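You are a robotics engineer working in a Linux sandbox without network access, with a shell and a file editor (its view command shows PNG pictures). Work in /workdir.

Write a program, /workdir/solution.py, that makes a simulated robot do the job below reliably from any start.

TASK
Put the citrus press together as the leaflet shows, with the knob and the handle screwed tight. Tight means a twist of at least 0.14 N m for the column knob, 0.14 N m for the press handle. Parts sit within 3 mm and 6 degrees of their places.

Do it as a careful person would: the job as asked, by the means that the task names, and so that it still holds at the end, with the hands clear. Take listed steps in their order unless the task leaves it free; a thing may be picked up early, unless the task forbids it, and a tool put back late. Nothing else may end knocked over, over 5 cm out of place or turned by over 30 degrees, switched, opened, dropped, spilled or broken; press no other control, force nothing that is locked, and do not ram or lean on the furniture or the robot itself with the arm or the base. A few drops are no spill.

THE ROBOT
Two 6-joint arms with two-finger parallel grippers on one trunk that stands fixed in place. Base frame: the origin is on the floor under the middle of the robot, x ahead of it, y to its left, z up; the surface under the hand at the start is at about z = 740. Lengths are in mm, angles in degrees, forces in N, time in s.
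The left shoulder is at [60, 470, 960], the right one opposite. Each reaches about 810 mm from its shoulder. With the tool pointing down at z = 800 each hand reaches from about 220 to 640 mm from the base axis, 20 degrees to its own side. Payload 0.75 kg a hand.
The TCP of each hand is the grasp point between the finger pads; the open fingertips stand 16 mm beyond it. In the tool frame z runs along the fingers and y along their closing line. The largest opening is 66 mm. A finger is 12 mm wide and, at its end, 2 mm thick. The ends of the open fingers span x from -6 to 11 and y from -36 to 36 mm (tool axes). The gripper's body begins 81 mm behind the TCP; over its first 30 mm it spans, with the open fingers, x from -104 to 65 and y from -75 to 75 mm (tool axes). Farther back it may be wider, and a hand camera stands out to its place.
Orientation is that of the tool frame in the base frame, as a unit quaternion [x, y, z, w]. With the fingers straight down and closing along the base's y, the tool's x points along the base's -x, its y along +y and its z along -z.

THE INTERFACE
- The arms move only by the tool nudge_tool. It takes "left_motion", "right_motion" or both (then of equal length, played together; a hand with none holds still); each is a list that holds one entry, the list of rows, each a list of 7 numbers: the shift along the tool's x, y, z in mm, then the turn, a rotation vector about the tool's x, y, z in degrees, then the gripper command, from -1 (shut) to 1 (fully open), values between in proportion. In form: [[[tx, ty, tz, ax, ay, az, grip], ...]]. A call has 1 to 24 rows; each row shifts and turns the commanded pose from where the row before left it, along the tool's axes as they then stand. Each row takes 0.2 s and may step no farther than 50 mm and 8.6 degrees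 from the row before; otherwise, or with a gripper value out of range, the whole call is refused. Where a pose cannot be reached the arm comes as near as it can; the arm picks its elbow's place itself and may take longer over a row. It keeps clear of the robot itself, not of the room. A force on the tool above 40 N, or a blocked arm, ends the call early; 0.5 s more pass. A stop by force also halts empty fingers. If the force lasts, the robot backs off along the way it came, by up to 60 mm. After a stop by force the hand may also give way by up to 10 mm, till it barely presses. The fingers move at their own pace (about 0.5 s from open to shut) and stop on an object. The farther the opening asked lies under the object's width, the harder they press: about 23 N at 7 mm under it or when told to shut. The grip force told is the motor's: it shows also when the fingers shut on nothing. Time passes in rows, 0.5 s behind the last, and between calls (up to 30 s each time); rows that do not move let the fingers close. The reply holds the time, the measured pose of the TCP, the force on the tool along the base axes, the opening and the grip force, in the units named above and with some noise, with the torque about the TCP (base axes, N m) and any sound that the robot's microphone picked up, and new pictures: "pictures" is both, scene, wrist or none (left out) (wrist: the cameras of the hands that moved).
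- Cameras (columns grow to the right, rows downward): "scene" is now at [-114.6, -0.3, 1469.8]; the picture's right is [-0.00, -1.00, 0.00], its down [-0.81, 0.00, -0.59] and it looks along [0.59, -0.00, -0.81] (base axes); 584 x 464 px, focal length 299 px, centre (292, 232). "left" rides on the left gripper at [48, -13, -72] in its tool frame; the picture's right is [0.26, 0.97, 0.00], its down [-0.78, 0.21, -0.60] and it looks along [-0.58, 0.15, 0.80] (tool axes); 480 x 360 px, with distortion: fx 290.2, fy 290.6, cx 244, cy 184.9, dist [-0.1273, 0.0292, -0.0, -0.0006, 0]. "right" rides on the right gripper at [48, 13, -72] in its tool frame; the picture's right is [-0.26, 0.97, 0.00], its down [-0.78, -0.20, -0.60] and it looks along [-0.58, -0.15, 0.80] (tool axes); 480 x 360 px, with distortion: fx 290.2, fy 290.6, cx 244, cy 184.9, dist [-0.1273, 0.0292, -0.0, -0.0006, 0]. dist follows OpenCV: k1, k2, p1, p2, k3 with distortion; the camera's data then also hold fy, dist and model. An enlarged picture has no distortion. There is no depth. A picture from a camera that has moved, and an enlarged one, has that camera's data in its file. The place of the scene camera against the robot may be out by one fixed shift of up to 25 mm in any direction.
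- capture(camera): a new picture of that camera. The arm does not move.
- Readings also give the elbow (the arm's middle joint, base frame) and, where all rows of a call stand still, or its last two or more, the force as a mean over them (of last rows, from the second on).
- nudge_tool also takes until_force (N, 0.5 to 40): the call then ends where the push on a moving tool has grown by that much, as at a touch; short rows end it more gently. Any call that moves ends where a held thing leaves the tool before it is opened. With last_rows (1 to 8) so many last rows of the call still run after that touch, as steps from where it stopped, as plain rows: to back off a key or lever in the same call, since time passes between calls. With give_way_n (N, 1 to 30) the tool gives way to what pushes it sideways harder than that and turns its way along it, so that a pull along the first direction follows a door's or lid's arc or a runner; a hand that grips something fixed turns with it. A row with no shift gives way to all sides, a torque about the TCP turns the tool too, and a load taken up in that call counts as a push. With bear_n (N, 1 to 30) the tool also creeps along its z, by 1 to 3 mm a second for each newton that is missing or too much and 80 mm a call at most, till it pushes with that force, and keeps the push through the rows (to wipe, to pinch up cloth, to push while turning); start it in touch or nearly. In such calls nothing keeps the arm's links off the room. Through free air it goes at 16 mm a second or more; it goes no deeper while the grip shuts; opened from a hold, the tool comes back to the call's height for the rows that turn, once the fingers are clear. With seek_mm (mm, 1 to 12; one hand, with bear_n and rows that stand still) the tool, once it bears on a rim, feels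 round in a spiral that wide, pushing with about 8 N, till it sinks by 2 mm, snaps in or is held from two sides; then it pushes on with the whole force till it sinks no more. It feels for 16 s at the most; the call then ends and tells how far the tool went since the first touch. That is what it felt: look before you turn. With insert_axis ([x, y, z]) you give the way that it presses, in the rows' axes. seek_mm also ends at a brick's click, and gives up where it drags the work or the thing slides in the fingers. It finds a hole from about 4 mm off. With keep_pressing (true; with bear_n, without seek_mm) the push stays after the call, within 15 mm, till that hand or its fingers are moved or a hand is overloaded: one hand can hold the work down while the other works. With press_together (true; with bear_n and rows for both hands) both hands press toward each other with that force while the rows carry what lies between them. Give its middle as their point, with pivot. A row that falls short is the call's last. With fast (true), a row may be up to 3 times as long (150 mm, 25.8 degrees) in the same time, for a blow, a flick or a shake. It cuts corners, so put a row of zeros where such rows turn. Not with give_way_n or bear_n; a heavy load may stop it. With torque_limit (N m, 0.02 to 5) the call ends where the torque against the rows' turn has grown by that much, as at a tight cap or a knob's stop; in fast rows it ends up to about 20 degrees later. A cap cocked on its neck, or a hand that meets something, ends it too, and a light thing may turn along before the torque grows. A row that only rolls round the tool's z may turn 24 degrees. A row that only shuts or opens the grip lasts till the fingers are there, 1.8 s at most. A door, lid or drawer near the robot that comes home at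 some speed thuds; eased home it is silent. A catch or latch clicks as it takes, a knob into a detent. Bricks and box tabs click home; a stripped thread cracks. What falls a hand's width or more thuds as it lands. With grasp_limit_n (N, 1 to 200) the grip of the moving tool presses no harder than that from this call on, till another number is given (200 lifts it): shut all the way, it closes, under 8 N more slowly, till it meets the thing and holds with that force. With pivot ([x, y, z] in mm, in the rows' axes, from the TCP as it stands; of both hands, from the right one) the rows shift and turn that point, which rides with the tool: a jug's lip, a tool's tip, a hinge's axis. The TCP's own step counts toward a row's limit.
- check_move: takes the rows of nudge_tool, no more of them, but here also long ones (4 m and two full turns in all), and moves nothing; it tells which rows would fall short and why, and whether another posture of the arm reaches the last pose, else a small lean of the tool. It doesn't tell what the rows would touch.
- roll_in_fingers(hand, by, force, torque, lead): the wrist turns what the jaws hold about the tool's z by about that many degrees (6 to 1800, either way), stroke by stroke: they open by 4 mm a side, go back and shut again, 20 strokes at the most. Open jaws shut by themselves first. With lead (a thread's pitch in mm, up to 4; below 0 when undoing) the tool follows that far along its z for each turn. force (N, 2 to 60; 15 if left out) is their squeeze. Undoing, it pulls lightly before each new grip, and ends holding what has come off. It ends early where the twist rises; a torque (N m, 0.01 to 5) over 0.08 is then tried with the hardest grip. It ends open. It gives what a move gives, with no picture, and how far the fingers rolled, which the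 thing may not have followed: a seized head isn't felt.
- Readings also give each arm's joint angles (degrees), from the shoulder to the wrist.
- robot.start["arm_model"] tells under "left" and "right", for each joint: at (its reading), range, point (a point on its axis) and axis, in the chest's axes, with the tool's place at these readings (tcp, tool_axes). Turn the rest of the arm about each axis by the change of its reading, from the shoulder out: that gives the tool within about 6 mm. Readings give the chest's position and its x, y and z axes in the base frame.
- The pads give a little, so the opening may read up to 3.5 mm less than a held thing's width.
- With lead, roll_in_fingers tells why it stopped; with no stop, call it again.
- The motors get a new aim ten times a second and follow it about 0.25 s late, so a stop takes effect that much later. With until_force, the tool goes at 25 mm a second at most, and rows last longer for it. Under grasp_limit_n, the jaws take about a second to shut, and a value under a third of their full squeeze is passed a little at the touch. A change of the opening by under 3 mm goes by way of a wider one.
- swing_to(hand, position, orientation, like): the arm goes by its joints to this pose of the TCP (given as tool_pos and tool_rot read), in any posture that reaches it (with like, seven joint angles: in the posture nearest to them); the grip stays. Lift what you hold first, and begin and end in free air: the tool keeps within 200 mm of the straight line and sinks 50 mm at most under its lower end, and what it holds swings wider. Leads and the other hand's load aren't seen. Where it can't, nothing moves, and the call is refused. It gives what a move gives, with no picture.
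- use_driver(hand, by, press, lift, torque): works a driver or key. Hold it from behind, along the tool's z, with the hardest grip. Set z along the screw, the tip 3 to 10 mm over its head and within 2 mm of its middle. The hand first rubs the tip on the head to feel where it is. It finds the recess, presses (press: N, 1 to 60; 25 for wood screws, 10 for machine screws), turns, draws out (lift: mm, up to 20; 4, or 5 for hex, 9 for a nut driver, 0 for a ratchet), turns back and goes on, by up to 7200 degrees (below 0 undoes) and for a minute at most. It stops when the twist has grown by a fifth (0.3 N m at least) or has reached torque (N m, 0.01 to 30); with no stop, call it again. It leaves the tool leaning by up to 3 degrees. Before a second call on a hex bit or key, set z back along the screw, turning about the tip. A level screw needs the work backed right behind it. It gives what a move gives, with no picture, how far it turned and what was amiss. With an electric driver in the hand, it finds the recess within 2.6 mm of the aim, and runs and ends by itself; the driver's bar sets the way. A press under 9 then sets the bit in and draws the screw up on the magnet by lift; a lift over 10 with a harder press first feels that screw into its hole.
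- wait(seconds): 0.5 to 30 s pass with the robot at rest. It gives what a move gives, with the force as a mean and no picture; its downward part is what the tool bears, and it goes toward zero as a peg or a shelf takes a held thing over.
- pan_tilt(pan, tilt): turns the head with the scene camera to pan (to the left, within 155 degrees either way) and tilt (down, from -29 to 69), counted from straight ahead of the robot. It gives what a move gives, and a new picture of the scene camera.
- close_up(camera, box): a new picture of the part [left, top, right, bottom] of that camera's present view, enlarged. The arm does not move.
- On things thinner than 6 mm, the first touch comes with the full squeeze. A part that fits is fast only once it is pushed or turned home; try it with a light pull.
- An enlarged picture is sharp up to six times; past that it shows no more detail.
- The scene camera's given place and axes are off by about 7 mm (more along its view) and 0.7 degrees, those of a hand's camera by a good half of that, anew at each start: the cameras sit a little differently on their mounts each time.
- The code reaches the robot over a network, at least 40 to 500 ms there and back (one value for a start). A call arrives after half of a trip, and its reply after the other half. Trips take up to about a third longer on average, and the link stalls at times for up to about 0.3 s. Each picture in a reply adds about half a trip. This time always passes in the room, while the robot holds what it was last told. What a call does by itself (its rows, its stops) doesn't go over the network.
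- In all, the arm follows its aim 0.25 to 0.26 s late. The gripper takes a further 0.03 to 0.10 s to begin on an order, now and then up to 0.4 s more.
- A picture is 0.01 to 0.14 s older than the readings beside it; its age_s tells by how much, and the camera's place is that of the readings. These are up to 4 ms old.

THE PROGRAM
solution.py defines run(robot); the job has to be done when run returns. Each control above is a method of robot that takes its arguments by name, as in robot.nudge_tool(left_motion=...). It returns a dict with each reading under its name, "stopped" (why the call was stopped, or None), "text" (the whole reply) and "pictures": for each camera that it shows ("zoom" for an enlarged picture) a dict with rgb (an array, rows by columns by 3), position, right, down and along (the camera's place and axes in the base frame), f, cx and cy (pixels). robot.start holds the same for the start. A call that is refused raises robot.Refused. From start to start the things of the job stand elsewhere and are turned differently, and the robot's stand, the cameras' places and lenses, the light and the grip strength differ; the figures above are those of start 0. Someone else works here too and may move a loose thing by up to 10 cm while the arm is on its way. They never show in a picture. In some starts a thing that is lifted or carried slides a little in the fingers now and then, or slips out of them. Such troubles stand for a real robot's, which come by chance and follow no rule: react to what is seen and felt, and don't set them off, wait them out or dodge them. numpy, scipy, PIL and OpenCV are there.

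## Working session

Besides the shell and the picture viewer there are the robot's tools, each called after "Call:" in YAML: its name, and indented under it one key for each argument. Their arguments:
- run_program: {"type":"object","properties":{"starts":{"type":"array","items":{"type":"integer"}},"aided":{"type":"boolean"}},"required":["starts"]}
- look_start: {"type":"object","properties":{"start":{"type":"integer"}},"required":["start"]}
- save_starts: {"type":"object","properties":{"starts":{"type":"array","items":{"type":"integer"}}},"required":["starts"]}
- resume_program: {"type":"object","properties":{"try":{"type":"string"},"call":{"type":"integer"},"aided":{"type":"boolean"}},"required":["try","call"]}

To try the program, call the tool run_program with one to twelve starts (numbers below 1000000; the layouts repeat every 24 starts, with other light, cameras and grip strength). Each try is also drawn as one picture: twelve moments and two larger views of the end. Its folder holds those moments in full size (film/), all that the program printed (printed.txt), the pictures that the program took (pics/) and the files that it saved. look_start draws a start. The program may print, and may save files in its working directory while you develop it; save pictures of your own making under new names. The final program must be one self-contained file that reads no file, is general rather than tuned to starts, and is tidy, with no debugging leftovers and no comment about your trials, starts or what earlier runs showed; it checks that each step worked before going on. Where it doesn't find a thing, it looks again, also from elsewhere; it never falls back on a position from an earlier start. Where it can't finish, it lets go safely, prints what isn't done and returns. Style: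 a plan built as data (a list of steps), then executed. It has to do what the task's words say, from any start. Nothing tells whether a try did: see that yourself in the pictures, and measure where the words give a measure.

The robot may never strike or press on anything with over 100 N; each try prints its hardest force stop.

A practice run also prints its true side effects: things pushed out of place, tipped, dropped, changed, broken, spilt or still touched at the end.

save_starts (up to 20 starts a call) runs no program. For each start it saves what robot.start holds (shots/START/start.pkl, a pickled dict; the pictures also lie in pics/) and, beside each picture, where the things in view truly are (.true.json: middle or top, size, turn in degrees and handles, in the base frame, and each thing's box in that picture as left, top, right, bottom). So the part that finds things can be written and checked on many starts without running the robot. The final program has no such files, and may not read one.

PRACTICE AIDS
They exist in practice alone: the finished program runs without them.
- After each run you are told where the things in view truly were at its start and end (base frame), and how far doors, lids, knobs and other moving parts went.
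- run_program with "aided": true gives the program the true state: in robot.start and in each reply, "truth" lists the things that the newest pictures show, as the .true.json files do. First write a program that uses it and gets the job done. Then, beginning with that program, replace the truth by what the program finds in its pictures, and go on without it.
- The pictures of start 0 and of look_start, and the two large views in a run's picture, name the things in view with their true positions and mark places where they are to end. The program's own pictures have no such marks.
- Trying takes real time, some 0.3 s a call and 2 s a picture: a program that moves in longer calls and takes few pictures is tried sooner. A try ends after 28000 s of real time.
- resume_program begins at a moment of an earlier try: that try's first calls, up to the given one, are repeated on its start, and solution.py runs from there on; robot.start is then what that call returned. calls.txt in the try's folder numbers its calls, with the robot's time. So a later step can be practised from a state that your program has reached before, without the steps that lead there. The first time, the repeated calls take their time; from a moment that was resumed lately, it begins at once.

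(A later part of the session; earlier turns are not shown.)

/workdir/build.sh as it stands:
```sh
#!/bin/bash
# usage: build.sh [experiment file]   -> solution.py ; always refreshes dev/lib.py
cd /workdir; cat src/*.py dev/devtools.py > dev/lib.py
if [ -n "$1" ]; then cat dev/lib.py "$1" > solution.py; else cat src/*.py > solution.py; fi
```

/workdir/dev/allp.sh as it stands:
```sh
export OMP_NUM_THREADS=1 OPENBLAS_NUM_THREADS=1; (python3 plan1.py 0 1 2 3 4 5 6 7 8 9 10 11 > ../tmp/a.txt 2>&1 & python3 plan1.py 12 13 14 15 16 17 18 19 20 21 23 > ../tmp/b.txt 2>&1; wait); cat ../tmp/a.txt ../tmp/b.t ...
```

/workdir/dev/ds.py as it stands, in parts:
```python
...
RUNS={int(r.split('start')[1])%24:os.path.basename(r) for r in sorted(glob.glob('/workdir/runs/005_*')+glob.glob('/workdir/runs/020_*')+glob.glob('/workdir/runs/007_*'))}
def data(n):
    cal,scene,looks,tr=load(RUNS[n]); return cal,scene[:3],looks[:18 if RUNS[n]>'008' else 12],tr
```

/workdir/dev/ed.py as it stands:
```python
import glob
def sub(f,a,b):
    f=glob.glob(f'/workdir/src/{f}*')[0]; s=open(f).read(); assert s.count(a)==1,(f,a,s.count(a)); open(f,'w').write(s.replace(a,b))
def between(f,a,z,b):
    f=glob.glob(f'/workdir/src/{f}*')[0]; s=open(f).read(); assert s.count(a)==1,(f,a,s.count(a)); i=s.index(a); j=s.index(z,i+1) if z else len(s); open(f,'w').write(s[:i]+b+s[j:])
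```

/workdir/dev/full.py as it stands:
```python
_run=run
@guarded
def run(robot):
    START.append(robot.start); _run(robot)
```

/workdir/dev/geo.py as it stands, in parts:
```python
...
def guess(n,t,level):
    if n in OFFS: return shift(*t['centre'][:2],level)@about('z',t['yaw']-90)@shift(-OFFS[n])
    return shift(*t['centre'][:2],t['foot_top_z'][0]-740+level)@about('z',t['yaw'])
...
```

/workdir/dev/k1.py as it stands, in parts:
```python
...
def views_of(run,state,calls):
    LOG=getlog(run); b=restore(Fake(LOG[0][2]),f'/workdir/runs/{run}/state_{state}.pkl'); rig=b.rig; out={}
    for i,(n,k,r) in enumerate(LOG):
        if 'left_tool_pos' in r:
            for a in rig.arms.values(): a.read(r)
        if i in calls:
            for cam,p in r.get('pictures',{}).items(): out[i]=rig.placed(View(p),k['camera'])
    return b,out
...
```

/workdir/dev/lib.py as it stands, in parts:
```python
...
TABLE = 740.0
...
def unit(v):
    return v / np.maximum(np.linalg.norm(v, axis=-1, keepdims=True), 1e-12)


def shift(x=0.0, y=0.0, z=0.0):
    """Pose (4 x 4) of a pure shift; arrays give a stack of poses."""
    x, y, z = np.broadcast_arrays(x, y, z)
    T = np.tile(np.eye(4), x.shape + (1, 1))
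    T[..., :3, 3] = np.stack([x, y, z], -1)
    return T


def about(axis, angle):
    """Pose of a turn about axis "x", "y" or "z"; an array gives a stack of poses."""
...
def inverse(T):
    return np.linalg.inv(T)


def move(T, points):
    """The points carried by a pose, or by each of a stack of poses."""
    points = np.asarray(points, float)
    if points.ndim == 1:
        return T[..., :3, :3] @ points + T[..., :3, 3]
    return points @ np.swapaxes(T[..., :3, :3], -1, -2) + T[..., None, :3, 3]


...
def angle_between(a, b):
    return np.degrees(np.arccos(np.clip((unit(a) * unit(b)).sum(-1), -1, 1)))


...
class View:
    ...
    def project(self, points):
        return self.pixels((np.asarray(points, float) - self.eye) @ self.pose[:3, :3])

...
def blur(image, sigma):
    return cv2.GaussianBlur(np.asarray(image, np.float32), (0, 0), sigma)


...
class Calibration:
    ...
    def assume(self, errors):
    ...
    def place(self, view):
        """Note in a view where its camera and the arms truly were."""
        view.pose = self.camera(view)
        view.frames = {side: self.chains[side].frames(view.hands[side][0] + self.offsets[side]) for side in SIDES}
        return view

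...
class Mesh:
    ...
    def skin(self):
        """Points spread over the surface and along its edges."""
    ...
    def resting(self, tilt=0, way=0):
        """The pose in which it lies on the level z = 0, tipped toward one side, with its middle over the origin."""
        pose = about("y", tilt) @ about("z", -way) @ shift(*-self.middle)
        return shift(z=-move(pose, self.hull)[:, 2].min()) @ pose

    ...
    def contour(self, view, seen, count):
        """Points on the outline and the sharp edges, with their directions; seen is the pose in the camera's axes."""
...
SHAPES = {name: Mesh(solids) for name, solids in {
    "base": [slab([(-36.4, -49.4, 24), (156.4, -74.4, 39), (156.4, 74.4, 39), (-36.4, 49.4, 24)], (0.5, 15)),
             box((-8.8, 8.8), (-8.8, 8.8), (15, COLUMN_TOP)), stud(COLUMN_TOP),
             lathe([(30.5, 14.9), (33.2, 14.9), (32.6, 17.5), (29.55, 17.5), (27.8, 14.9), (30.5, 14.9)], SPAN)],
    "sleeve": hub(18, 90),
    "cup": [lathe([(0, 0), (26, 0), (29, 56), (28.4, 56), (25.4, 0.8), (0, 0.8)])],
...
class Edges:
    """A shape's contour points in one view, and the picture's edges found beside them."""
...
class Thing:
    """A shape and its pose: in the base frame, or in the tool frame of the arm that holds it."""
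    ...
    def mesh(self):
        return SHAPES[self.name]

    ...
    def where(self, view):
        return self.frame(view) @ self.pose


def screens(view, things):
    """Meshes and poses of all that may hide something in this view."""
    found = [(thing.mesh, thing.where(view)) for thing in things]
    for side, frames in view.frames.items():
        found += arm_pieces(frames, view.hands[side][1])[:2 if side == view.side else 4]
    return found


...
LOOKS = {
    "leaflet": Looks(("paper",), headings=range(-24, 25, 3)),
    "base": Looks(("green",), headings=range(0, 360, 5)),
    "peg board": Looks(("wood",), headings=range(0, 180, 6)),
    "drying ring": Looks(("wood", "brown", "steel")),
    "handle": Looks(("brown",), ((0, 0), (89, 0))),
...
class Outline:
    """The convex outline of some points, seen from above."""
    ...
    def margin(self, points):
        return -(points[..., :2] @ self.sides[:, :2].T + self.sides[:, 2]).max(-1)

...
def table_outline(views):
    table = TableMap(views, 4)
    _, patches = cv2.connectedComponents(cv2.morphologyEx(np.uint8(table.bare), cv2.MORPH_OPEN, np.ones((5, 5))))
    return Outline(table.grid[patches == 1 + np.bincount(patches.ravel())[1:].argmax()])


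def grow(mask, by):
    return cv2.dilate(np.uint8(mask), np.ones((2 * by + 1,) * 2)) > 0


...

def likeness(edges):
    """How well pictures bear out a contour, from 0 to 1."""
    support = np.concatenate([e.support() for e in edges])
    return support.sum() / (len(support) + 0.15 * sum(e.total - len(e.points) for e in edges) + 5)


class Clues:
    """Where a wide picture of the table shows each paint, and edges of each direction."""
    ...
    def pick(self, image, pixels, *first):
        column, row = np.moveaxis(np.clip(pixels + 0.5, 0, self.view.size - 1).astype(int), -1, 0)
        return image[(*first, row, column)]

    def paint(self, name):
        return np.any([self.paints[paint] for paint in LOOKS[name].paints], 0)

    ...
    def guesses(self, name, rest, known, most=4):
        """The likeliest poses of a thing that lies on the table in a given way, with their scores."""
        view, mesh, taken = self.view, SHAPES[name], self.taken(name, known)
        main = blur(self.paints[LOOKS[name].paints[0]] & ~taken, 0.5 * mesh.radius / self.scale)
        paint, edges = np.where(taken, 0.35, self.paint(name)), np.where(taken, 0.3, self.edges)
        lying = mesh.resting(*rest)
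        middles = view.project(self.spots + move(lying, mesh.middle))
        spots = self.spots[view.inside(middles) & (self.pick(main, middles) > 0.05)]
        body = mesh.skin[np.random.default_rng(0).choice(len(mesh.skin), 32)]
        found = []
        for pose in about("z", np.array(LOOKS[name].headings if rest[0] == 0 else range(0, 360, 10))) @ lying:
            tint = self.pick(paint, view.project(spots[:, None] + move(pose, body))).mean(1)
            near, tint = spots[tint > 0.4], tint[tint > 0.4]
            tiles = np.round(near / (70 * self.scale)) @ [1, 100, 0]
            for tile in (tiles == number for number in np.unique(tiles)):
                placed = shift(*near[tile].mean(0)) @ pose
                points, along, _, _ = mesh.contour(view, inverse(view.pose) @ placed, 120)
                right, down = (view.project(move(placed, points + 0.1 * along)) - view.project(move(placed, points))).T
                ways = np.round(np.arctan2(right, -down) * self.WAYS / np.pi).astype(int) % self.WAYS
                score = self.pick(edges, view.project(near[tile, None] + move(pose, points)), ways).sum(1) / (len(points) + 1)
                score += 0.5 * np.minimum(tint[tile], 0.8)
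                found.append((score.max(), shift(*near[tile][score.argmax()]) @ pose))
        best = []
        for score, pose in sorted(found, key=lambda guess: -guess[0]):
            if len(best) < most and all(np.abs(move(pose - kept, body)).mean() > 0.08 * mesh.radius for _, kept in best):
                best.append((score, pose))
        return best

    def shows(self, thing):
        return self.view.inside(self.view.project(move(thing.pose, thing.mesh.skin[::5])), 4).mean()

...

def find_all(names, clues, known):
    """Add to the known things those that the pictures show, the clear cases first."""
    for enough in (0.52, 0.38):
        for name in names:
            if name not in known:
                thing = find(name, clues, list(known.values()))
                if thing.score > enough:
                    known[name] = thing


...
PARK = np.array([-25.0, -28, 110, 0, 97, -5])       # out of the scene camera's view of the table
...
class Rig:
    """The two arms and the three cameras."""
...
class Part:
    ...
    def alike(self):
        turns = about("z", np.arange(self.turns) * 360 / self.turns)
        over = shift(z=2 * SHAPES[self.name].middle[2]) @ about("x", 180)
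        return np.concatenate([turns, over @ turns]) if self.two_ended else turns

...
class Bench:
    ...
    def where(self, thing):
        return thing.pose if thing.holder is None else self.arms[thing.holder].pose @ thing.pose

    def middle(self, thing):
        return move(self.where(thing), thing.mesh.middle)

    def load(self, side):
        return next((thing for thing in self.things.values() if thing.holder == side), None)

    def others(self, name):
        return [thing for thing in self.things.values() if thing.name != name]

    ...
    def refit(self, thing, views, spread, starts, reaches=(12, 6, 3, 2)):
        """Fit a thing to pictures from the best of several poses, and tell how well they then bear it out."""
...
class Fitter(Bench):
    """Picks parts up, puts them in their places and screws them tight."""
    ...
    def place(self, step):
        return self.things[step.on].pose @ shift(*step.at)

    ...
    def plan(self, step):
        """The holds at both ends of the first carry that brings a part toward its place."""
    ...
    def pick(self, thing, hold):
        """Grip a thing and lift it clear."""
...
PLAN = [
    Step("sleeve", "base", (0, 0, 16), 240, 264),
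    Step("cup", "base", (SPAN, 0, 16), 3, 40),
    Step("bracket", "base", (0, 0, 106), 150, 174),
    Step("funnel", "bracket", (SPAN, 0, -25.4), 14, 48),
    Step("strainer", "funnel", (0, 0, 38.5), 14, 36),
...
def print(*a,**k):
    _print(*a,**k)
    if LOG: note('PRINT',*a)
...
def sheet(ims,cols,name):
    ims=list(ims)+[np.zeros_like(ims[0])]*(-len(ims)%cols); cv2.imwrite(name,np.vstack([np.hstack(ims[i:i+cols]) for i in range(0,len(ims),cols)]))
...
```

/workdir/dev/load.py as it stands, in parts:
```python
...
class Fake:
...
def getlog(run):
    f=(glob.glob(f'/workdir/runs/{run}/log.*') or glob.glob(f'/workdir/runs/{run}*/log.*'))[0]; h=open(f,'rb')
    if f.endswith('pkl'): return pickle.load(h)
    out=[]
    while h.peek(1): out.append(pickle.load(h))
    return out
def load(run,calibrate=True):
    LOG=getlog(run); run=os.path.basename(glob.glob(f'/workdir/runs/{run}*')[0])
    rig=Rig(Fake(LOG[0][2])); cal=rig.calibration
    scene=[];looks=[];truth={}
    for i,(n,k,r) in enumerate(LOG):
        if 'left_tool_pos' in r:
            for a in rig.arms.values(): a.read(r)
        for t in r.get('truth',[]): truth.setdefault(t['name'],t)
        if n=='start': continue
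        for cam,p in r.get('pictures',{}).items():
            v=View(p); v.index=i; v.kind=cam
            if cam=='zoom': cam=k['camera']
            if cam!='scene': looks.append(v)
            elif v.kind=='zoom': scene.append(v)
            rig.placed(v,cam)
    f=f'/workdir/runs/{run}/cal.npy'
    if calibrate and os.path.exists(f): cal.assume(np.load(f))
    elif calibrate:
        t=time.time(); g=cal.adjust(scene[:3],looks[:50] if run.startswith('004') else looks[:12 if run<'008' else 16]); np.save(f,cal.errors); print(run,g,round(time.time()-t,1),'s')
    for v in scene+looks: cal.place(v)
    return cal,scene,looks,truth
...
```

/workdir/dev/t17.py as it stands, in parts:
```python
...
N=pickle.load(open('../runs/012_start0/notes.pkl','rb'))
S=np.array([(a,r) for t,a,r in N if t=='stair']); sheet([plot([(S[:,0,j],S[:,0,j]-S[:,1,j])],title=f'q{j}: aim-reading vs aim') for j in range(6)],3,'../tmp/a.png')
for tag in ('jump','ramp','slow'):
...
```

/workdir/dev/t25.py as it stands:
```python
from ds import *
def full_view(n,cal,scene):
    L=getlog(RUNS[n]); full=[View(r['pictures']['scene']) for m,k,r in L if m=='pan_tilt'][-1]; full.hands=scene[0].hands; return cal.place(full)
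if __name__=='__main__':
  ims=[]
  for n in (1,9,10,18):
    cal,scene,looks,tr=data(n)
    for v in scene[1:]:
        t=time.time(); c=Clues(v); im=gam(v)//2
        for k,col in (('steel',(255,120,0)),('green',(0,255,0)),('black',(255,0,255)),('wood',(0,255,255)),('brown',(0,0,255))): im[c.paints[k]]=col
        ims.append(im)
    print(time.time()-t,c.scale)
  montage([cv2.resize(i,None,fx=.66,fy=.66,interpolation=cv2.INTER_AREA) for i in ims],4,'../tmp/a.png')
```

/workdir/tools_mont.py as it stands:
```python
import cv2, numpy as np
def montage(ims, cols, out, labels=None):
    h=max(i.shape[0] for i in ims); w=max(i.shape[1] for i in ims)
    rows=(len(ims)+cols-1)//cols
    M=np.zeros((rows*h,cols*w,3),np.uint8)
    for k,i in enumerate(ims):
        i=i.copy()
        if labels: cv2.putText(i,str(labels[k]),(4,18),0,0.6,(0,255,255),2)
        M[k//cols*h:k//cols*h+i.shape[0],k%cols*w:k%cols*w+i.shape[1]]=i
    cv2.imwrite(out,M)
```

View /workdir/tmp/a.png

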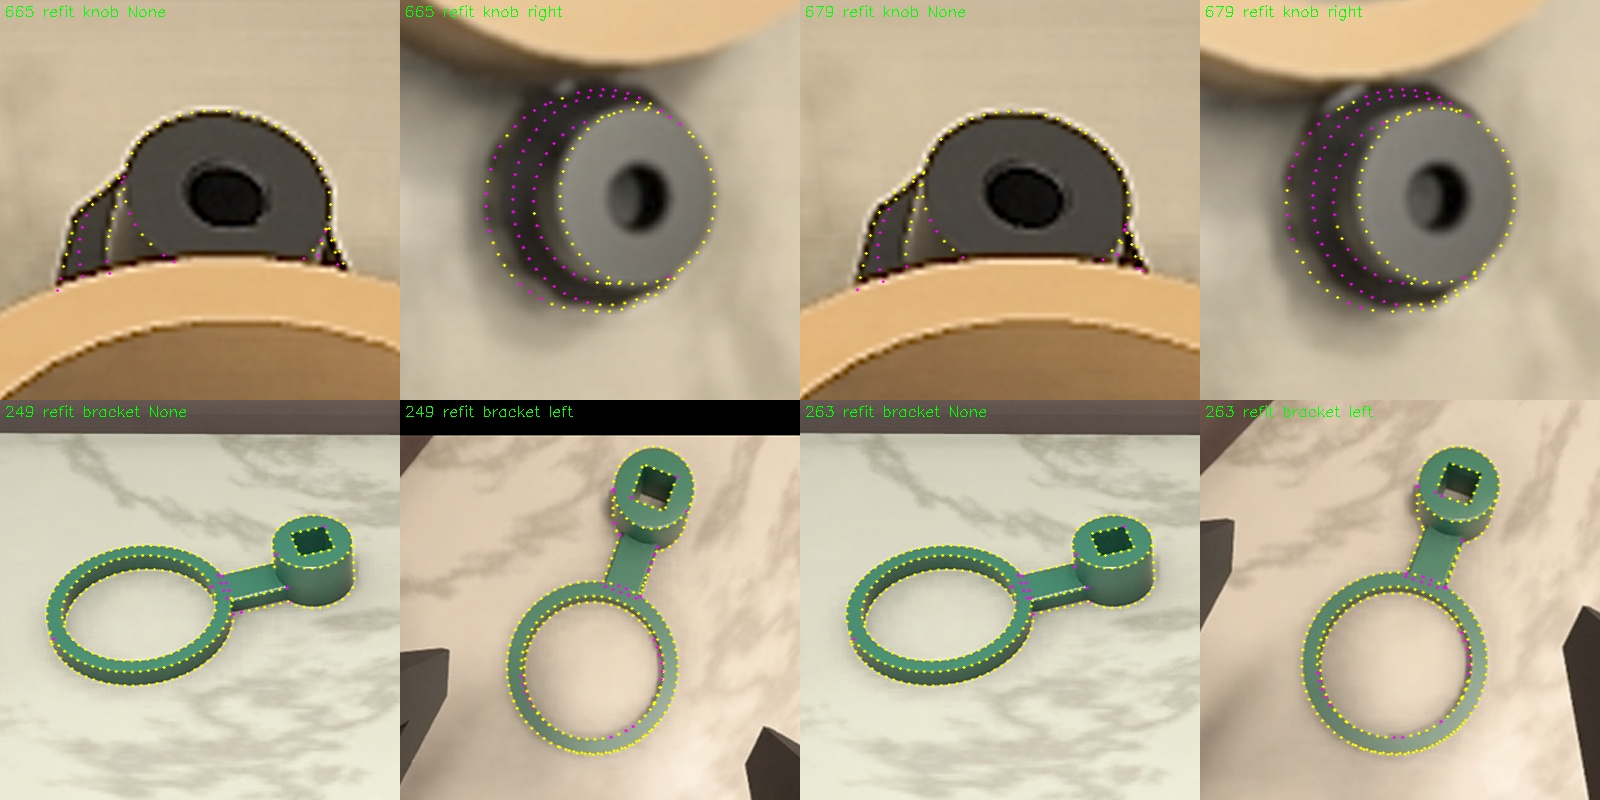

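```bash
cd /workdir/dev && cat ds.py | head -40; time bash allp.sh
```

```text
from load import *
RUNS={int(r.split('start')[1])%24:os.path.basename(r) for r in sorted(glob.glob('/workdir/runs/005_*')+glob.glob('/workdir/runs/020_*')+glob.glob('/workdir/runs/007_*'))}
def data(n):
    cal,scene,looks,tr=load(RUNS[n]); return cal,scene[:3],looks[:18 if RUNS[n]>'008' else 12],tr
0|sle L66w36 0.2|cup L24w57 0.3|bra L54w42 1.1|fun R30w3 0.0|str R30w46 1.3|spr L72w35 0.5|hea L60w22 0.6|kno R54w32 0.7 [L54w32 60 0.2 1s]|han R60w26 0.0 [R108w26 90 0.0 1s]
1|sle L72w36 0.8|cup R12w57 0.3|bra L42w42,L54w42 4.1|fun R12w3 0.0|str R12w46 1.0|spr L66w35 0.2|hea L60w22 0.7|kno R48w32 0.1 [R48w32 75 0.1 1s]|han R42w26 0.0 [R48w26 90 0.0 0s]
2|sle R54w36 0.3|cup R12w57 0.3|bra L54w42 1.6|fun R12w3 0.0|str R12w46 1.0|spr L66w35 0.3|hea L66w22 1.4|kno R54w32 0.0 [R48w32 75 0.1 1s]|han R36w26 0.0 [R48w26 90 0.0 0s]
3|sle L60w36 0.0|cup L24w57 0.3|bra L54w42 1.3|fun R30w3 0.0|str R30w46 1.3|spr L138w35 0.0|hea L54w22 0.0|kno R54w32 0.4 [L48w32 90 0.0 1s]|han R60w26 0.0 [L36w26 90 0.0 0s]
4|sle L60w36 0.1|cup L36w57 0.4|bra L48w42 2.4|fun R42w3 0.7|str R48w46 2.4|spr L54w35 0.3|hea L36w22 0.3|kno R48w32 0.0 [R102w32 90 0.0 1s]|han R66w26 0.2 [L48w26 90 0.0 0s]
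5|sle L60w36 0.0|cup L36w57 0.5|bra L54w42 0.9|fun L24w3 0.0|str L0w46 0.8|spr L36w35 0.0|hea L54w22 0.0|kno L30w32 1.0 [L42w32 90 0.0 0s]|han L24w26 0.1 [L30w26 90 0.0 0s]
6|sle R60w36 0.6|cup R30w57 0.3|bra L12w42,L54w42 5.1|fun R30w3 0.0|str R24w46 1.2|spr L120w35 0.3|hea L60w22 0.9|kno R60w32 0.1 [R54w32 45 0.2 1s]|han R60w26 0.0 [R108w26 90 0.0 1s]
7|sle L72w36 0.3|cup L30w57 0.3|bra L54w42 0.9|fun R30w3 0.0|str R30w46 1.2|spr L138w35 0.0|hea L42w22 0.0|kno R54w32 0.4 [L48w32 90 0.0 0s]|han R66w26 0.0 [L36w26 90 0.0 0s]
8|sle L60w36 0.4|cup L6w57 0.3|bra L54w42 0.9|fun R24w3 0.0|str R24w46 1.1|spr L42w35 0.0|hea L60w22 0.0|kno R54w32 0.2 [L42w32 90 0.0 1s]|han R48w26 0.0 [L42w26 90 0.0 0s]
9|sle L72w36 0.5|cup L0w57 0.3|bra L54w42 0.9|fun R42w3 0.4|str R42w46 1.7|spr L36w35 0.0|hea L48w22 0.0|kno R60w32 2.3 [L42w32 90 0.0 0s]|han R66w26 0.2 [L30w26 90 0.0 0s]
10|sle L60w36 0.0|cup R42w57 0.5|bra L54w42 1.3|fun L30w3 0.0|str R36w46 1.5|spr L36w35 0.0|hea L54w22 0.0|kno R60w32 1.8 [L42w32 90 0.0 0s]|han R102w26 0.5 [L30w26 90 0.0 0s]
11|sle L60w36 0.1|cup L24w57 0.3|bra L54w42 0.9|fun R30w3 0.0|str R30w46 1.3|spr L42w35 0.0|hea L42w22 0.0|kno R84w32 0.6 [L48w32 90 0.0 1s]|han R60w26 0.0 [L36w26 90 0.0 0s]
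12|sle L60w36 0.2|cup L24w57 0.3|bra L54w42 0.9|fun R30w3 0.0|str R30w46 1.4|spr L42w35 0.0|hea L42w22 0.0|kno R54w32 0.4 [L48w32 90 0.0 0s]|han R54w26 0.0 [L36w26 90 0.0 0s]
13|sle L60w36 0.1|cup L18w57 0.3|bra L54w42 1.6|fun R24w3 0.0|str R18w46 1.1|spr L54w35 0.1|hea L54w22 0.1|kno R84w32 0.6 [L48w32 75 0.1 1s]|han R48w26 0.0 [L48w26 90 0.0 0s]
14|sle L120w36 0.0|cup L12w57 0.3|bra L54w42 0.9|fun R42w3 0.4|str L24w46 1.6|spr L36w35 1.3|hea L30w22,L24w22 2.7|kno R60w32 2.9 [L36w32 90 0.0 0s]|han R96w26 0.7 [L24w26 90 0.0 0s]
15|sle L60w36 0.1|cup L24w57 0.3|bra L54w42 1.2|fun R30w3 0.1|str R36w46 1.5|spr L126w35 0.0|hea L42w22 0.1|kno R54w32 1.0 [L48w32 90 0.1 1s]|han R66w26 0.0 [L42w26 90 0.0 0s]
16|sle R66w36 1.2|cup R36w57 0.4|bra L54w42 1.6|fun R30w3 0.1|str R36w46 1.5|spr L66w35 0.4|hea L60w22 0.7|kno R60w32 0.7 [L60w32 30 0.3 1s]|han R72w26 0.0 [L108w26 90 0.0 0s]
17|sle L72w36 1.1|cup L36w57 0.3|bra L42w42,L54w42 5.3|fun R36w3 0.2|str R36w46 1.6|spr L120w35 0.8|hea L0w22,L66w22 3.1|kno R60w32 2.0 [R66w32 30 0.6 1s]|han R72w26 0.1 [L102w26 90 0.0 0s]
18|sle L60w36 0.1|cup L12w57 0.3|bra L54w42 1.1|fun R36w3 0.2|str R36w46 1.5|spr L36w35 0.0|hea L18w22 0.0|kno NONE inf [L24w32 90 0.0 0s]|han R72w26 0.1 [L12w26 90 0.0 0s]
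19|sle L60w36 0.8|cup R24w57 0.3|bra L54w42 1.1|fun R24w3 0.0|str R24w46 1.1|spr L36w35 0.0|hea L36w22 0.2|kno R54w32 0.2 [L42w32 90 0.0 0s]|han R48w26 0.0 [L36w26 90 0.0 0s]
20|sle L60w36 0.5|cup R24w57 0.3|bra L54w42 1.2|fun R30w3 0.0|str R24w46 1.1|spr L132w35 0.0|hea L48w22 0.0|kno R48w32 0.0 [L48w32 90 0.1 1s]|han R48w26 0.0 [L42w26 90 0.0 0s]
21|sle L78w36 1.5|cup L12w57 0.3|bra L42w42,L54w42 3.9 10s|fun R30w3 0.1|str R30w46 1.4|spr L126w35 0.0|hea L48w22 0.0|kno R60w32 0.3 [L48w32 90 0.1 1s]|han R66w26 0.0 [L42w26 90 0.0 0s]
23|sle L72w36 1.0|cup R18w57 0.3|bra NONE inf|fun R12w3 0.0|str R12w46 1.0|spr L60w35 0.8|hea L18w22,R48w22 2.7|kno R48w32 0.6 [R48w32 75 0.2 1s]|han R42w26 0.0 [R48w26 90 0.0 0s]
real	2m45.048s
user	5m23.221s
sys	0m1.565s
```

```bash
cd /workdir && grep -l "left the tool\|not in the hand" runs/*/notes.txt runs/*/printed.txt 2>/dev/null | cut -d/ -f2 | sort -u; python3 - <<'E'
import glob,re
for f in sorted(glob.glob('/workdir/runs/0[23]*/notes.txt')):
    part=None; prev=''
    for l in open(f):
        w=l.split()
        if len(w)<3: continue
        if w[2]=='PLAN': part=w[3]
        if 'in hand [' in l:
            v=[float(x) for x in re.findall(r'-?[\d.]+',l.split('in hand')[1])][:6]
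            if max(map(abs,v[:3]))>4.5 or max(map(abs,v[3:]))>6: print(f.split('/')[3],part,w[0],v)
        if '!!' in l: print(f.split('/')[3],part,l[:110].strip())
E
```

```text
021_start5
030_start14
030_start18
030_start7
025_start0 spring 495 [1.2, -0.9, 0.1, 41.4, -0.4, 14.2]
025_start1 spring 527 [-1.4, -0.2, 0.5, -79.5, 0.0, -35.4]
025_start5 bracket 275 [0.8, 0.9, 1.6, -3.8, -8.4, 2.0]
025_start5 spring 534 [1.8, -1.8, -1.5, 27.9, 0.2, 39.2]
025_start9 spring 665 [1.7, -0.5, -0.5, 104.5, -0.6, 145.0]
025_start9 knob 808 [4.4, 2.3, -1.1, 3.1, -12.8, -0.5]
029_start1 None 1042 1782s !! nudge_tool stopped in row 6 (right hand): the torque grew by the amount asked; the commanded pos
029_start1 None 1089 1861s !! nudge_tool stopped in row 3 (right hand): the torque grew by the amount asked; the commanded pos
030_start10 spring 475 [0.8, 2.1, -1.5, -53.2, 0.3, -71.5]
030_start13 bracket 293 [2.3, 0.1, -0.7, 2.4, -6.8, 2.1]
030_start14 sleeve 190 434s !! nudge_tool stopped in row 4 (left hand): the held thing left the tool; the commanded pose is now t
030_start14 sleeve 386 [4.3, 1.0, 3.4, 10.2, -0.0, 4.7]
030_start14 spring 758 1253s !! nudge_tool stopped in row 8 (left hand): the held thing left the tool; the commanded pose is now
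030_start18 head 583 1088s !! nudge_tool stopped in row 1 (left hand): the held thing left the tool; the commanded pose is now
030_start21 spring 527 [-0.4, -1.2, -2.0, 72.0, 0.8, 52.6]
030_start4 spring 508 [1.4, -0.5, -1.1, -3.4, -15.1, -0.9]
030_start6 spring 539 [-0.2, -0.6, -0.9, 77.9, -0.0, 44.0]
030_start6 knob 712 [-0.7, 0.4, -3.3, -0.4, -9.9, -0.7]
030_start6 knob 719 [0.1, -1.4, 2.9, -0.4, 8.8, 0.2]
030_start7 strainer 502 917s !! nudge_tool stopped in row 20 (right hand): the held thing left the tool; the commanded pose is now
```

```bash
cd /workdir/dev && python3 - <<'E'
from load import *
L=getlog('030_start7'); ims=[]
for i in (516,517,518,523,524,533,534,535,536,537,538):
    for c,p in L[i][2].get('pictures',{}).items():
        im=cv2.resize(np.ascontiguousarray(p['rgb'][...,::-1]),(520,400)); cv2.putText(im,f"{i} {L[i][1].get('camera')}",(4,20),0,.6,(0,255,0),2); ims.append(im)
for i in range(495,524):
    for t in L[i][2].get('truth',[]):
        if 'strainer' in t['name']: print(i,t['centre'],t['tilt'] if 'tilt' in t else None,t['yaw'])
sheet(ims[:9],3,'../tmp/a.png')
E
```

```text
495 [360.0, -332.0, 817.0] 0 3.0
496 [360.0, -332.0, 817.0] 0 3.0
497 [360.0, -332.0, 817.0] 0 3.0
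498 [360.0, -332.0, 817.0] 0 3.0
499 [437.0, -262.0, 871.0] 39 81.0
500 [487.0, -147.0, 996.0] 54 166.0
501 [450.0, -32.0, 1182.0] 42 -122.0
502 [423.0, 86.0, 892.0] 1 -92.0
503 [423.0, 86.0, 892.0] 1 -92.0
504 [423.0, 86.0, 892.0] 1 -92.0
505 [423.0, 86.0, 892.0] 1 -92.0
506 [423.0, 86.0, 892.0] 1 -92.0
507 [423.0, 86.0, 892.0] 1 -92.0
508 [423.0, 86.0, 892.0] 1 -92.0
509 [423.0, 86.0, 892.0] 1 -92.0
510 [423.0, 86.0, 892.0] 1 -92.0
511 [423.0, 86.0, 892.0] 1 -92.0
512 [423.0, 86.0, 892.0] 1 -92.0
513 [423.0, 86.0, 892.0] 1 -92.0
514 [423.0, 86.0, 892.0] 1 -92.0
515 [423.0, 86.0, 892.0] 1 -92.0
516 [423.0, 86.0, 892.0] 1 -92.0
517 [423.0, 86.0, 892.0] 1 -92.0
518 [423.0, 86.0, 892.0] 1 -92.0
519 [423.0, 86.0, 892.0] 1 -92.0
520 [423.0, 86.0, 892.0] 1 -92.0
521 [423.0, 86.0, 892.0] 1 -92.0
522 [423.0, 86.0, 892.0] 1 -92.0
523 [423.0, 86.0, 892.0] 1 -92.0
```

View /workdir/tmp/a.png

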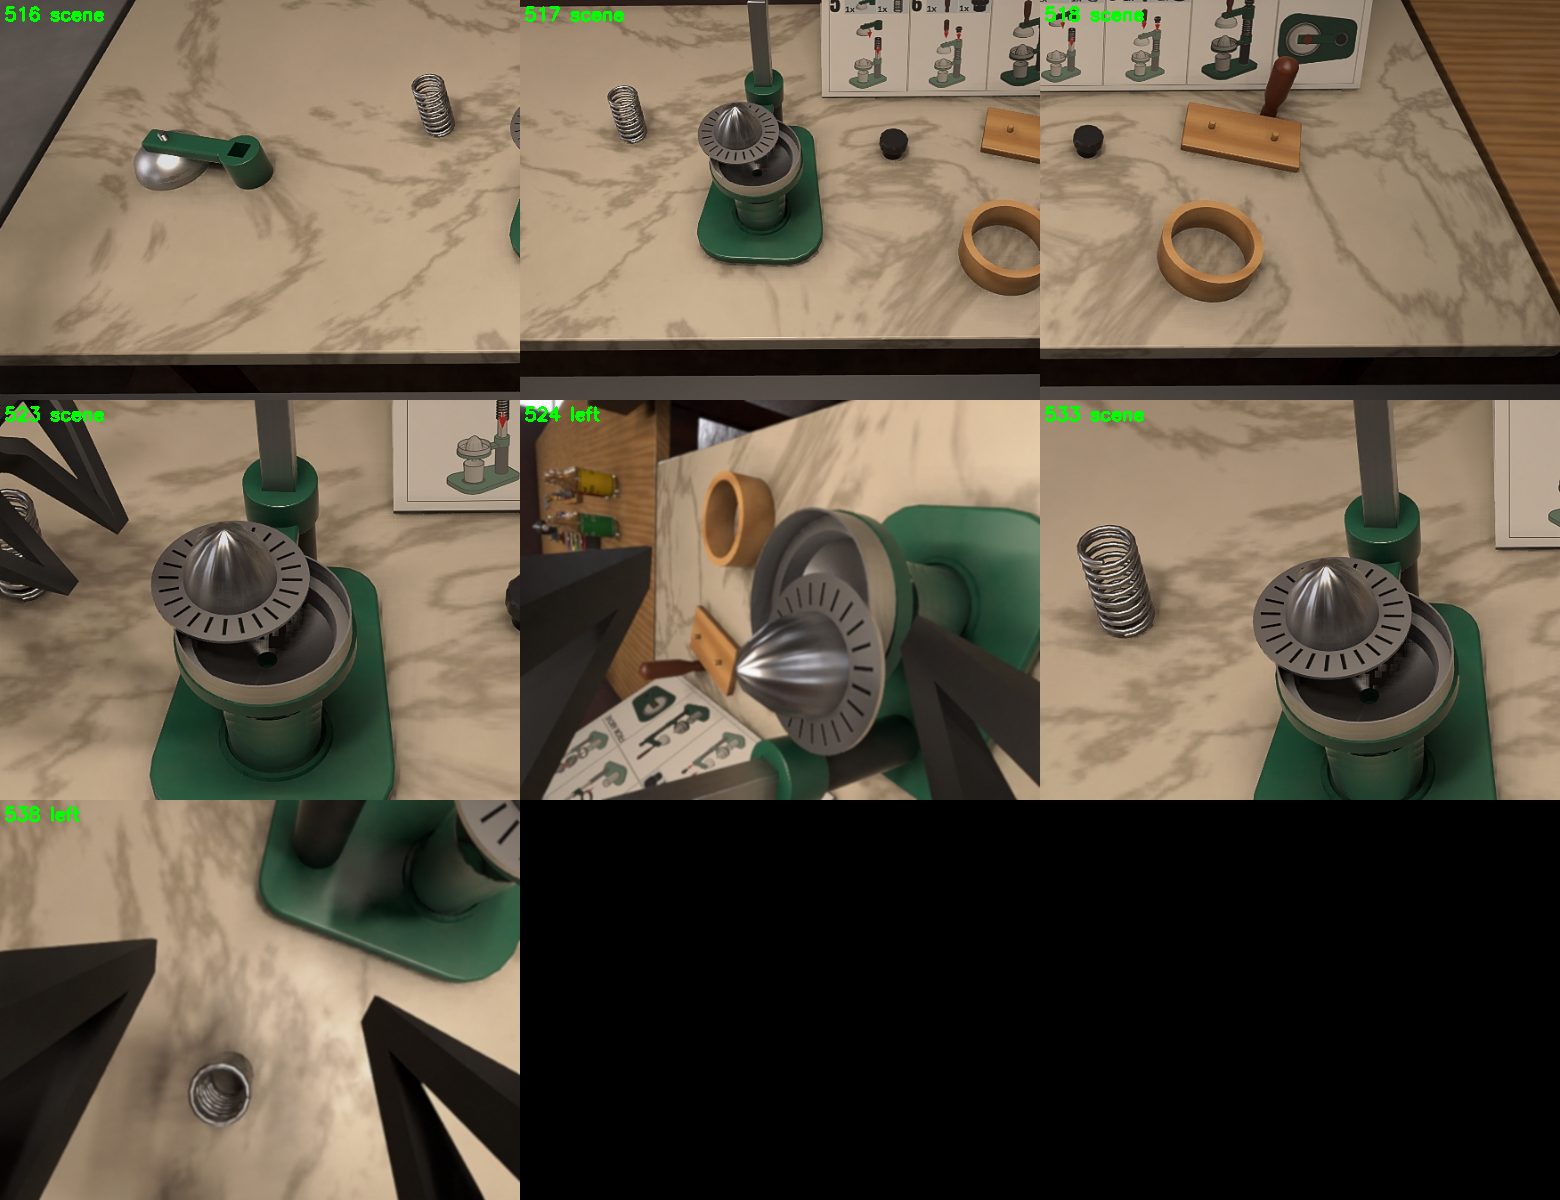

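```bash
cd /workdir/dev && cat > mc.py <<'E'
"""planner coverage: mc.py mode seed n   (mode: moved | fallen)"""
from t25 import *
import lib
def d(h): T=h.grip.pose; return f'{h.side[0].upper()}{angle_between(T[:3,2],np.array([0,0,-1.])):.0f}w{h.grip.width:.0f}'
CACHE={}
def layout(n):
    if n not in CACHE:
        f=f'../tmp/lay{n}.pkl'
        if not os.path.exists(f):
            cal,scene,looks,tr=data(n); st={k:v for k,v in getlog(RUNS[n])[0][2].items()}; pickle.dump((st,cal.errors,table_outline(scene).sides),open(f,'wb'))
        CACHE[n]=pickle.load(open(f,'rb'))
    st,err,sides=CACHE[n]; rig=Rig(Fake(st)); rig.calibration.assume(err); b=Fitter(rig); b.table=Outline.__new__(Outline); b.table.sides=sides
    for a in b.arms.values(): a.reading=PARK-a.offsets
    b.park=lambda *a:None
    b.things={k:Thing(k,p) for k,p in pickle.load(open(f'../tmp/found{n}.pkl','rb')).items()}
    if n==18: b.things['knob'].pose=shift(402,-166,TABLE)@SHAPES['knob'].resting(180)
    return b
def case(mode,seed):
    rng=np.random.default_rng(seed); n=rng.choice([k for k in range(24) if k!=22]); b=layout(n); k=seed%9; step=PLAN[k]
    for s in PLAN[:k]: b.things[s.part].pose=b.place(s)
    th=b.things[step.part]; mid=b.middle(th); tree=cKDTree(np.concatenate([move(t.pose,t.mesh.skin) for t in b.others(step.part)]))
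    for _ in range(500):
        a=rng.uniform(0,360); r=rng.uniform(30,100) if mode=='moved' else rng.uniform(0,110)
        rests=LOOKS[step.part].rests; rest=rests[rng.integers(len(rests))]
        at=shift(*mid[:2]+r*np.array([np.cos(np.radians(a)),np.sin(np.radians(a))]),TABLE)
        if mode=='moved':
            pose=at@about('z',rng.uniform(-20,20))@shift(-mid[0],-mid[1],-move(th.pose,th.mesh.hull)[:,2].min())@th.pose
            if step.part=='funnel' and th.pose[2,2]>.99: pose=at@about('z',rng.uniform(0,360))@th.mesh.resting(37)
        else: pose=at@about('z',rng.uniform(0,360))@th.mesh.resting(*rest)
        P=move(pose,th.mesh.skin)
        if tree.query(P)[0].min()>(15 if mode=='moved' else 3) and b.table.margin(P).min()>0 and all(Outline(move(t.pose,t.mesh.hull)).margin(move(pose,th.mesh.middle))<0 for t in b.others(step.part)): break
    else: return None
    th.pose=pose; return n,b,step
if __name__=='__main__':
    mode=sys.argv[1]; seeds=range(*map(int,sys.argv[2].split(':'))) if ':' in sys.argv[2] else map(int,sys.argv[2].split(','))
    for seed in seeds:
        c=case(mode,seed)
        if not c: continue
        n,b,step=c; th=b.things[step.part]; t=time.time(); got=[]
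        lib.note_plan=lambda step,holds,cost: got.append(','.join(d(h) for h in holds[::2])+f' {cost:.1f}')
        try: b.plan(step)
        except Trouble: got.append('NONE')
        print(mode,seed,'L',n,step.part,b.middle(th)[:2].round(0),'T%.0f'%angle_between(th.pose[:3,2],np.array([0,0,1.])),got[0],f'{time.time()-t:.0f}s',flush=True)
E
export OMP_NUM_THREADS=1 OPENBLAS_NUM_THREADS=1
cd /workdir && ./build.sh dev/full.py && cd dev && python3 -c "
from mc import *
for n in range(24):
    if n!=22: layout(n)
" && (timeout 560 python3 mc.py moved 0:90 > ../tmp/a.txt 2>&1 & timeout 560 python3 mc.py fallen 0:90 > ../tmp/b.txt 2>&1; wait); wc -l ../tmp/a.txt ../tmp/b.txt; grep -h "NONE\|Error" ../tmp/a.txt ../tmp/b.txt
```

```text
  90 ../tmp/a.txt
  90 ../tmp/b.txt
 180 total
fallen 2 L 19 bracket [358. 316.] T172 NONE 3s
fallen 4 L 16 strainer [ 487. -141.] T131 NONE 0s
fallen 6 L 10 head [455. 560.] T128 NONE 2s
fallen 13 L 20 strainer [ 510. -157.] T131 NONE 0s
fallen 15 L 21 head [482. 393.] T128 NONE 0s
fallen 23 L 0 spring [660. 145.] T90 NONE 2s
fallen 33 L 20 head [347. 441.] T128 NONE 1s
fallen 38 L 5 bracket [386. 351.] T172 NONE 1s
fallen 42 L 2 head [415. 457.] T128 NONE 0s
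fallen 47 L 2 bracket [431.  80.] T172 NONE 1s
fallen 51 L 8 head [458. 531.] T128 NONE 1s
fallen 56 L 8 bracket [510. 360.] T172 NONE 1s
fallen 66 L 21 funnel [ 372. -305.] T180 NONE 1s
fallen 69 L 1 head [460. 331.] T128 NONE 1s
fallen 74 L 4 bracket [610. 260.] T172 NONE 1s
fallen 75 L 15 funnel [390. -83.] T180 NONE 1s
fallen 78 L 16 head [535. 399.] T128 NONE 1s
fallen 83 L 17 bracket [740. 239.] T0 NONE 1s
fallen 87 L 14 head [659. 228.] T128 NONE 1s
```

```bash
cd /workdir && mkdir -p tmp/bak && cp -r src tmp/bak/src_030 && cd dev && python3 - <<'E'
from ed import *
between('45','        for pose in about("z", np.array(LOOKS[name].headings if rest[0]','        best = []','''        for pose in about("z", np.array(LOOKS[name].headings if rest[0] == 0 else range(0, 360, 10))) @ lying:
            tint = self.pick(paint, view.project(spots[:, None] + move(pose, body))).mean(1)
            near, tint = spots[tint > 0.4], tint[tint > 0.4]
            tiles = np.round(near / (70 * self.scale)) @ [1, 100, 0]
            for tile in (tiles == number for number in np.unique(tiles)):
                score = self.rate(mesh, pose, near[tile], edges) + 0.5 * np.minimum(tint[tile], 0.8)
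                found.append((score.max(), shift(*near[tile][score.argmax()]) @ pose))
''')
between('45','        best = []','    def shows','''        return distinct(found, mesh, most)

    def rate(self, mesh, pose, spots, edges):
        """How well edges bear out a shape in a pose, when that is shifted to each of some neighbouring spots."""
        view, placed = self.view, shift(*spots.mean(0)) @ pose
        points, along, _, _ = mesh.contour(view, inverse(view.pose) @ placed, 120)
        right, down = (view.project(move(placed, points + 0.1 * along)) - view.project(move(placed, points))).T
        ways = np.round(np.arctan2(right, -down) * self.WAYS / np.pi).astype(int) % self.WAYS
        return self.pick(edges, view.project(spots[:, None] + move(pose, points)), ways).sum(1) / (len(points) + 1)

    def strange_edges(self, known):
        """The edges but for those of the known things and the arms."""
        taken = self.taken("base", [])
        for thing in known:
            pixels = Edges(self.view, self.view.pose, thing.mesh, thing.pose, screens(self.view, {*known} - {thing}), 0, 9999).pixels
            taken[tuple(np.round(pixels).astype(int).T[::-1])] = True
        return np.where(grow(taken, 3), np.minimum(self.edges, 0.3), self.edges)

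''')
sub('45','''def likeness(edges):''','''def distinct(guesses, mesh, most):
    """The best of some scored poses, no two of them alike."""
    best, body = [], mesh.skin[::len(mesh.skin) // 32]
    for score, pose in sorted(guesses, key=lambda guess: -guess[0]):
        if len(best) < most and all(np.abs(move(pose - kept, body)).mean() > 0.08 * mesh.radius for _, kept in best):
            best.append((score, pose))
    return best


def likeness(edges):''')
sub('45','''def find_all(''','''def askew_guesses(name, below, clues, known):
    """The likeliest poses of a thing that may have fallen onto others, somewhere below a point."""
    mesh, first, headings = SHAPES[name], clues[0], LOOKS[name].headings
    edges = [c.strange_edges(known) for c in clues]
    spots = np.mgrid[-100:101:3.5, -100:101:3.5, 20:min(below[2] - TABLE, 270) + 30:30].reshape(3, -1).T + [*below[:2], TABLE]
    tints = [c.pick(blur(c.paint(name), 0.3 * mesh.radius / c.scale), c.view.project(spots)) for c in clues]
    spots = spots[tints[0] >= min(0.15, tints[0].max())]
    turns = [about("z", way) @ about("y", tilt) @ about("z", spin - way) @ shift(*-mesh.middle)
             for tilt in range(0, 46 if len(headings) > 9 else 181, 15)
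             for way in np.linspace(0, 360, int(23 * np.sin(np.radians(tilt))) + 1, endpoint=False)
             for spin in (headings[::2] if len(headings) > 9 else [0])]
    found = []
    for turn in turns:
        scores = first.rate(mesh, turn, spots, edges[0])
        for spot in spots[scores.argsort()[-3:]]:
            line = spot + np.arange(-48, 49, 3)[:, None] * unit(spot - first.view.eye)
            score = sum(c.rate(mesh, turn, line, e) for c, e in zip(clues, edges))
            found.append((score.max(), shift(*line[score.argmax()]) @ turn))
    return [pose for _, pose in distinct(found, mesh, 12)]


def find_all(''')
E
cd .. && ./build.sh dev/full.py && cd dev && cat > h1.py <<'E'
from k1 import *
b,v=views_of('030_start7','funnel_on',[517,523,524]); 
for vs in ([v[517],v[524]],[v[523],v[524]]):
    b.things.pop('strainer',None); t=time.time(); clues=[Clues(x,b.table) for x in vs]; print([c.scale for c in clues])
    g=askew_guesses('strainer',np.array([401,69,914.]),clues,b.others('strainer')); print(time.time()-t)
    for p in g:
        th=Thing('strainer',p); s=b.refit(th,vs,(5,5,10,10),[p]); print(move(p,th.mesh.middle),round(angle_between(p[:3,2],np.array([0,0,1.]))),'->',b.middle(th),round(angle_between(th.pose[:3,2],np.array([0,0,1.]))),round(s,2))
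    print(time.time()-t)
E
python3 h1.py
```

```text
[np.float64(1.1295405626147594), np.float64(1.211340651066147)]
28.4944486618042
[423.5  88.  850. ] 180 -> [423.46  88.67 850.52] 179 0.72
[422.35  89.64 893.59] 0 -> [422.56  89.32 892.78] 1 0.72
[430.19  90.51 854.69] 165 -> [423.44  88.8  850.72] 179 0.73
[424.07  86.76 886.4 ] 15 -> [422.8   89.3  892.38] 1 0.72
[412.39  88.32 849.41] 165 -> [423.38  88.54 850.38] 179 0.73
[448.63  96.9  856.4 ] 105 -> [451.01  91.06 856.05] 101 0.44
[465.98  92.94 835.94] 105 -> [475.04  87.47 834.18] 98 0.38
[430.91  95.05 845.56] 165 -> [423.63  88.74 850.33] 179 0.72
[505.02 -32.34 860.4 ] 45 -> [507.94 -29.11 866.03] 49 0.56
[512.7  -21.14 836.78] 45 -> [514.02 -15.32 840.1 ] 43 0.28
[424.08  90.06 886.38] 15 -> [422.65  89.39 892.49] 1 0.71
[417.47 119.73 886.41] 120 -> [415.31 121.16 889.95] 121 0.23
31.422033309936523
[np.float64(0.5790555288929957), np.float64(1.211340651066147)]
30.041342735290527
[423.22  88.29 849.67] 180 -> [423.49  88.85 850.69] 179 0.74
[422.35  89.64 893.59] 0 -> [422.51  89.27 892.94] 1 0.7
[497.65 -17.2  875.67] 45 -> [502.11 -20.16 872.66] 48 0.43
[473.8  -20.96 901.34] 45 -> [473.34 -20.68 905.08] 47 0.43
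[424.07  86.76 886.4 ] 15 -> [422.7   89.27 892.63] 1 0.71
[424.69  87.11 886.82] 15 -> [422.65  89.14 892.59] 1 0.71
[426.49  94.31 879.63] 105 -> [431.6   91.   878.04] 100 0.44
[422.76  90.26 889.09] 30 -> [423.5   89.14 891.27] 25 0.31
[438.76  80.22 856.89] 150 -> [431.7   86.16 854.89] 164 0.4
[442.25  87.51 852.14] 150 -> [434.45  89.23 853.68] 162 0.37
[391.79  83.92 884.68] 75 -> [394.88  83.58 880.28] 80 0.43
[428.93  84.78 877.72] 105 -> [434.25  90.92 875.08] 100 0.49
32.359055042266846
```

```bash
cd /workdir && python3 - <<'E'
import glob,re,collections
D=collections.defaultdict(list)
for f in sorted(glob.glob('/workdir/runs/030*/notes.txt')):
    L=[l.split() for l in open(f)]; part=None; ctx=None; last=None
    for i,w in enumerate(L):
        if len(w)<3: continue
        if w[2] in('gap',): ctx='lift'
        if w[2]=='bring': ctx='hover'
        if w[2]=='PLAN': ctx='approach'
        if w[2]=='survey': ctx='locate'
        if w[2]=='refit' and not (i+1<len(L) and len(L[i+1])>2 and L[i+1][2]=='refit' and L[i+1][0]==w[0]):
            s=' '.join(w); D[w[3],ctx].append(max(map(int,re.findall(r'\d+',s[s.index('['):s.index(']')]))))
for k in sorted(D): print(k,sorted(D[k]))
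E
```

```text
('bracket', 'approach') [65, 65, 66, 66, 67, 69, 69, 74, 75, 76, 78, 81]
('bracket', 'hover') [55, 59, 59, 61, 61, 62, 63, 63, 65, 68, 69, 75, 76]
('bracket', 'lift') [50, 51, 52, 53, 60, 61, 62, 64, 67, 67, 72, 74]
('bracket', 'locate') [79, 79, 81, 81, 83, 83, 83, 84, 84, 84, 84, 85, 85, 85, 85, 86, 87]
('cup', 'approach') [9, 10, 59, 60, 62, 64, 66, 66, 67, 69, 69, 71, 72, 73]
('cup', 'hover') [58, 59, 64, 64, 65, 66, 66, 69, 70, 70, 72, 76]
('cup', 'lift') [57, 58, 59, 59, 60, 60, 62, 64, 70, 71, 71, 76]
('cup', 'locate') [72, 72, 74, 74, 74, 75, 75, 75, 77, 78, 78, 78, 78, 80]
('funnel', 'approach') [7, 68, 68, 68, 69, 70, 71, 72, 72, 72, 73]
('funnel', 'hover') [50, 51, 56, 58, 58, 60, 60, 63, 63, 64]
('funnel', 'lift') [60, 63, 63, 64, 65, 65, 66, 66, 67, 67]
('funnel', 'locate') [70, 72, 73, 75, 75, 76, 76, 77, 77, 77, 79, 79]
('handle', 'approach') [59, 64, 64, 65, 74, 79, 80, 81, 82, 84, 85, 85, 86, 86]
('handle', 'hover') [50, 58, 58, 63, 66, 68, 68]
('handle', 'lift') [66, 68, 69, 69, 70, 70, 74]
('handle', 'locate') [83, 87, 89, 89, 90, 90, 91]
('head', 'approach') [51, 59, 59, 60, 60, 62, 62, 63, 64]
('head', 'hover') [31, 32, 33, 33, 34, 49, 51, 60]
('head', 'lift') [44, 49, 49, 51, 52, 52, 59, 61]
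('head', 'locate') [68, 70, 71, 71, 72, 72, 73, 75, 79]
('knob', 'approach') [40, 44, 45, 47, 47, 52, 53, 53, 57, 57, 58, 59, 59, 60, 60, 63]
('knob', 'hover') [42, 44, 44, 49, 50, 50, 51, 53, 57]
('knob', 'lift') [47, 47, 48, 50, 52, 52, 54, 55, 60]
('knob', 'locate') [49, 50, 50, 51, 51, 52, 57, 58, 60, 61, 62, 65, 65, 65]
('sleeve', 'approach') [76, 77, 77, 78, 80, 80, 80, 80, 81, 81, 82, 83, 84]
('sleeve', 'hover') [13, 15, 24, 25, 48, 49, 51, 57, 59, 59, 59, 60, 61, 61, 63, 63, 64, 64, 69, 69]
('sleeve', 'lift') [26, 64, 66, 67, 67, 67, 68, 68, 69, 71, 73, 74, 76]
('sleeve', 'locate') [76, 81, 81, 81, 83, 83, 83, 83, 83, 83, 84, 84, 85]
('spring', 'approach') [44, 47, 53, 55, 55, 55, 57, 57, 62]
('spring', 'hover') [38, 40, 41, 44, 45, 46, 46, 47, 49]
('spring', 'lift') [50, 50, 50, 51, 52, 52, 53, 54]
('spring', 'locate') [43, 48, 48, 49, 55, 55, 56, 58, 58, 58, 58, 62, 63, 63, 65, 65, 68]
('strainer', 'approach') [10, 51, 64, 65, 65, 70, 71, 73, 75, 78, 81]
('strainer', 'hover') [40, 55, 58, 60, 62, 62, 64, 65, 66]
('strainer', 'lift') [47, 52, 53, 54, 57, 58, 62, 63, 67, 68]
('strainer', 'locate') [19, 19, 20, 22, 24, 80, 80, 80, 81, 82, 83, 83, 83, 84, 85, 85]
```

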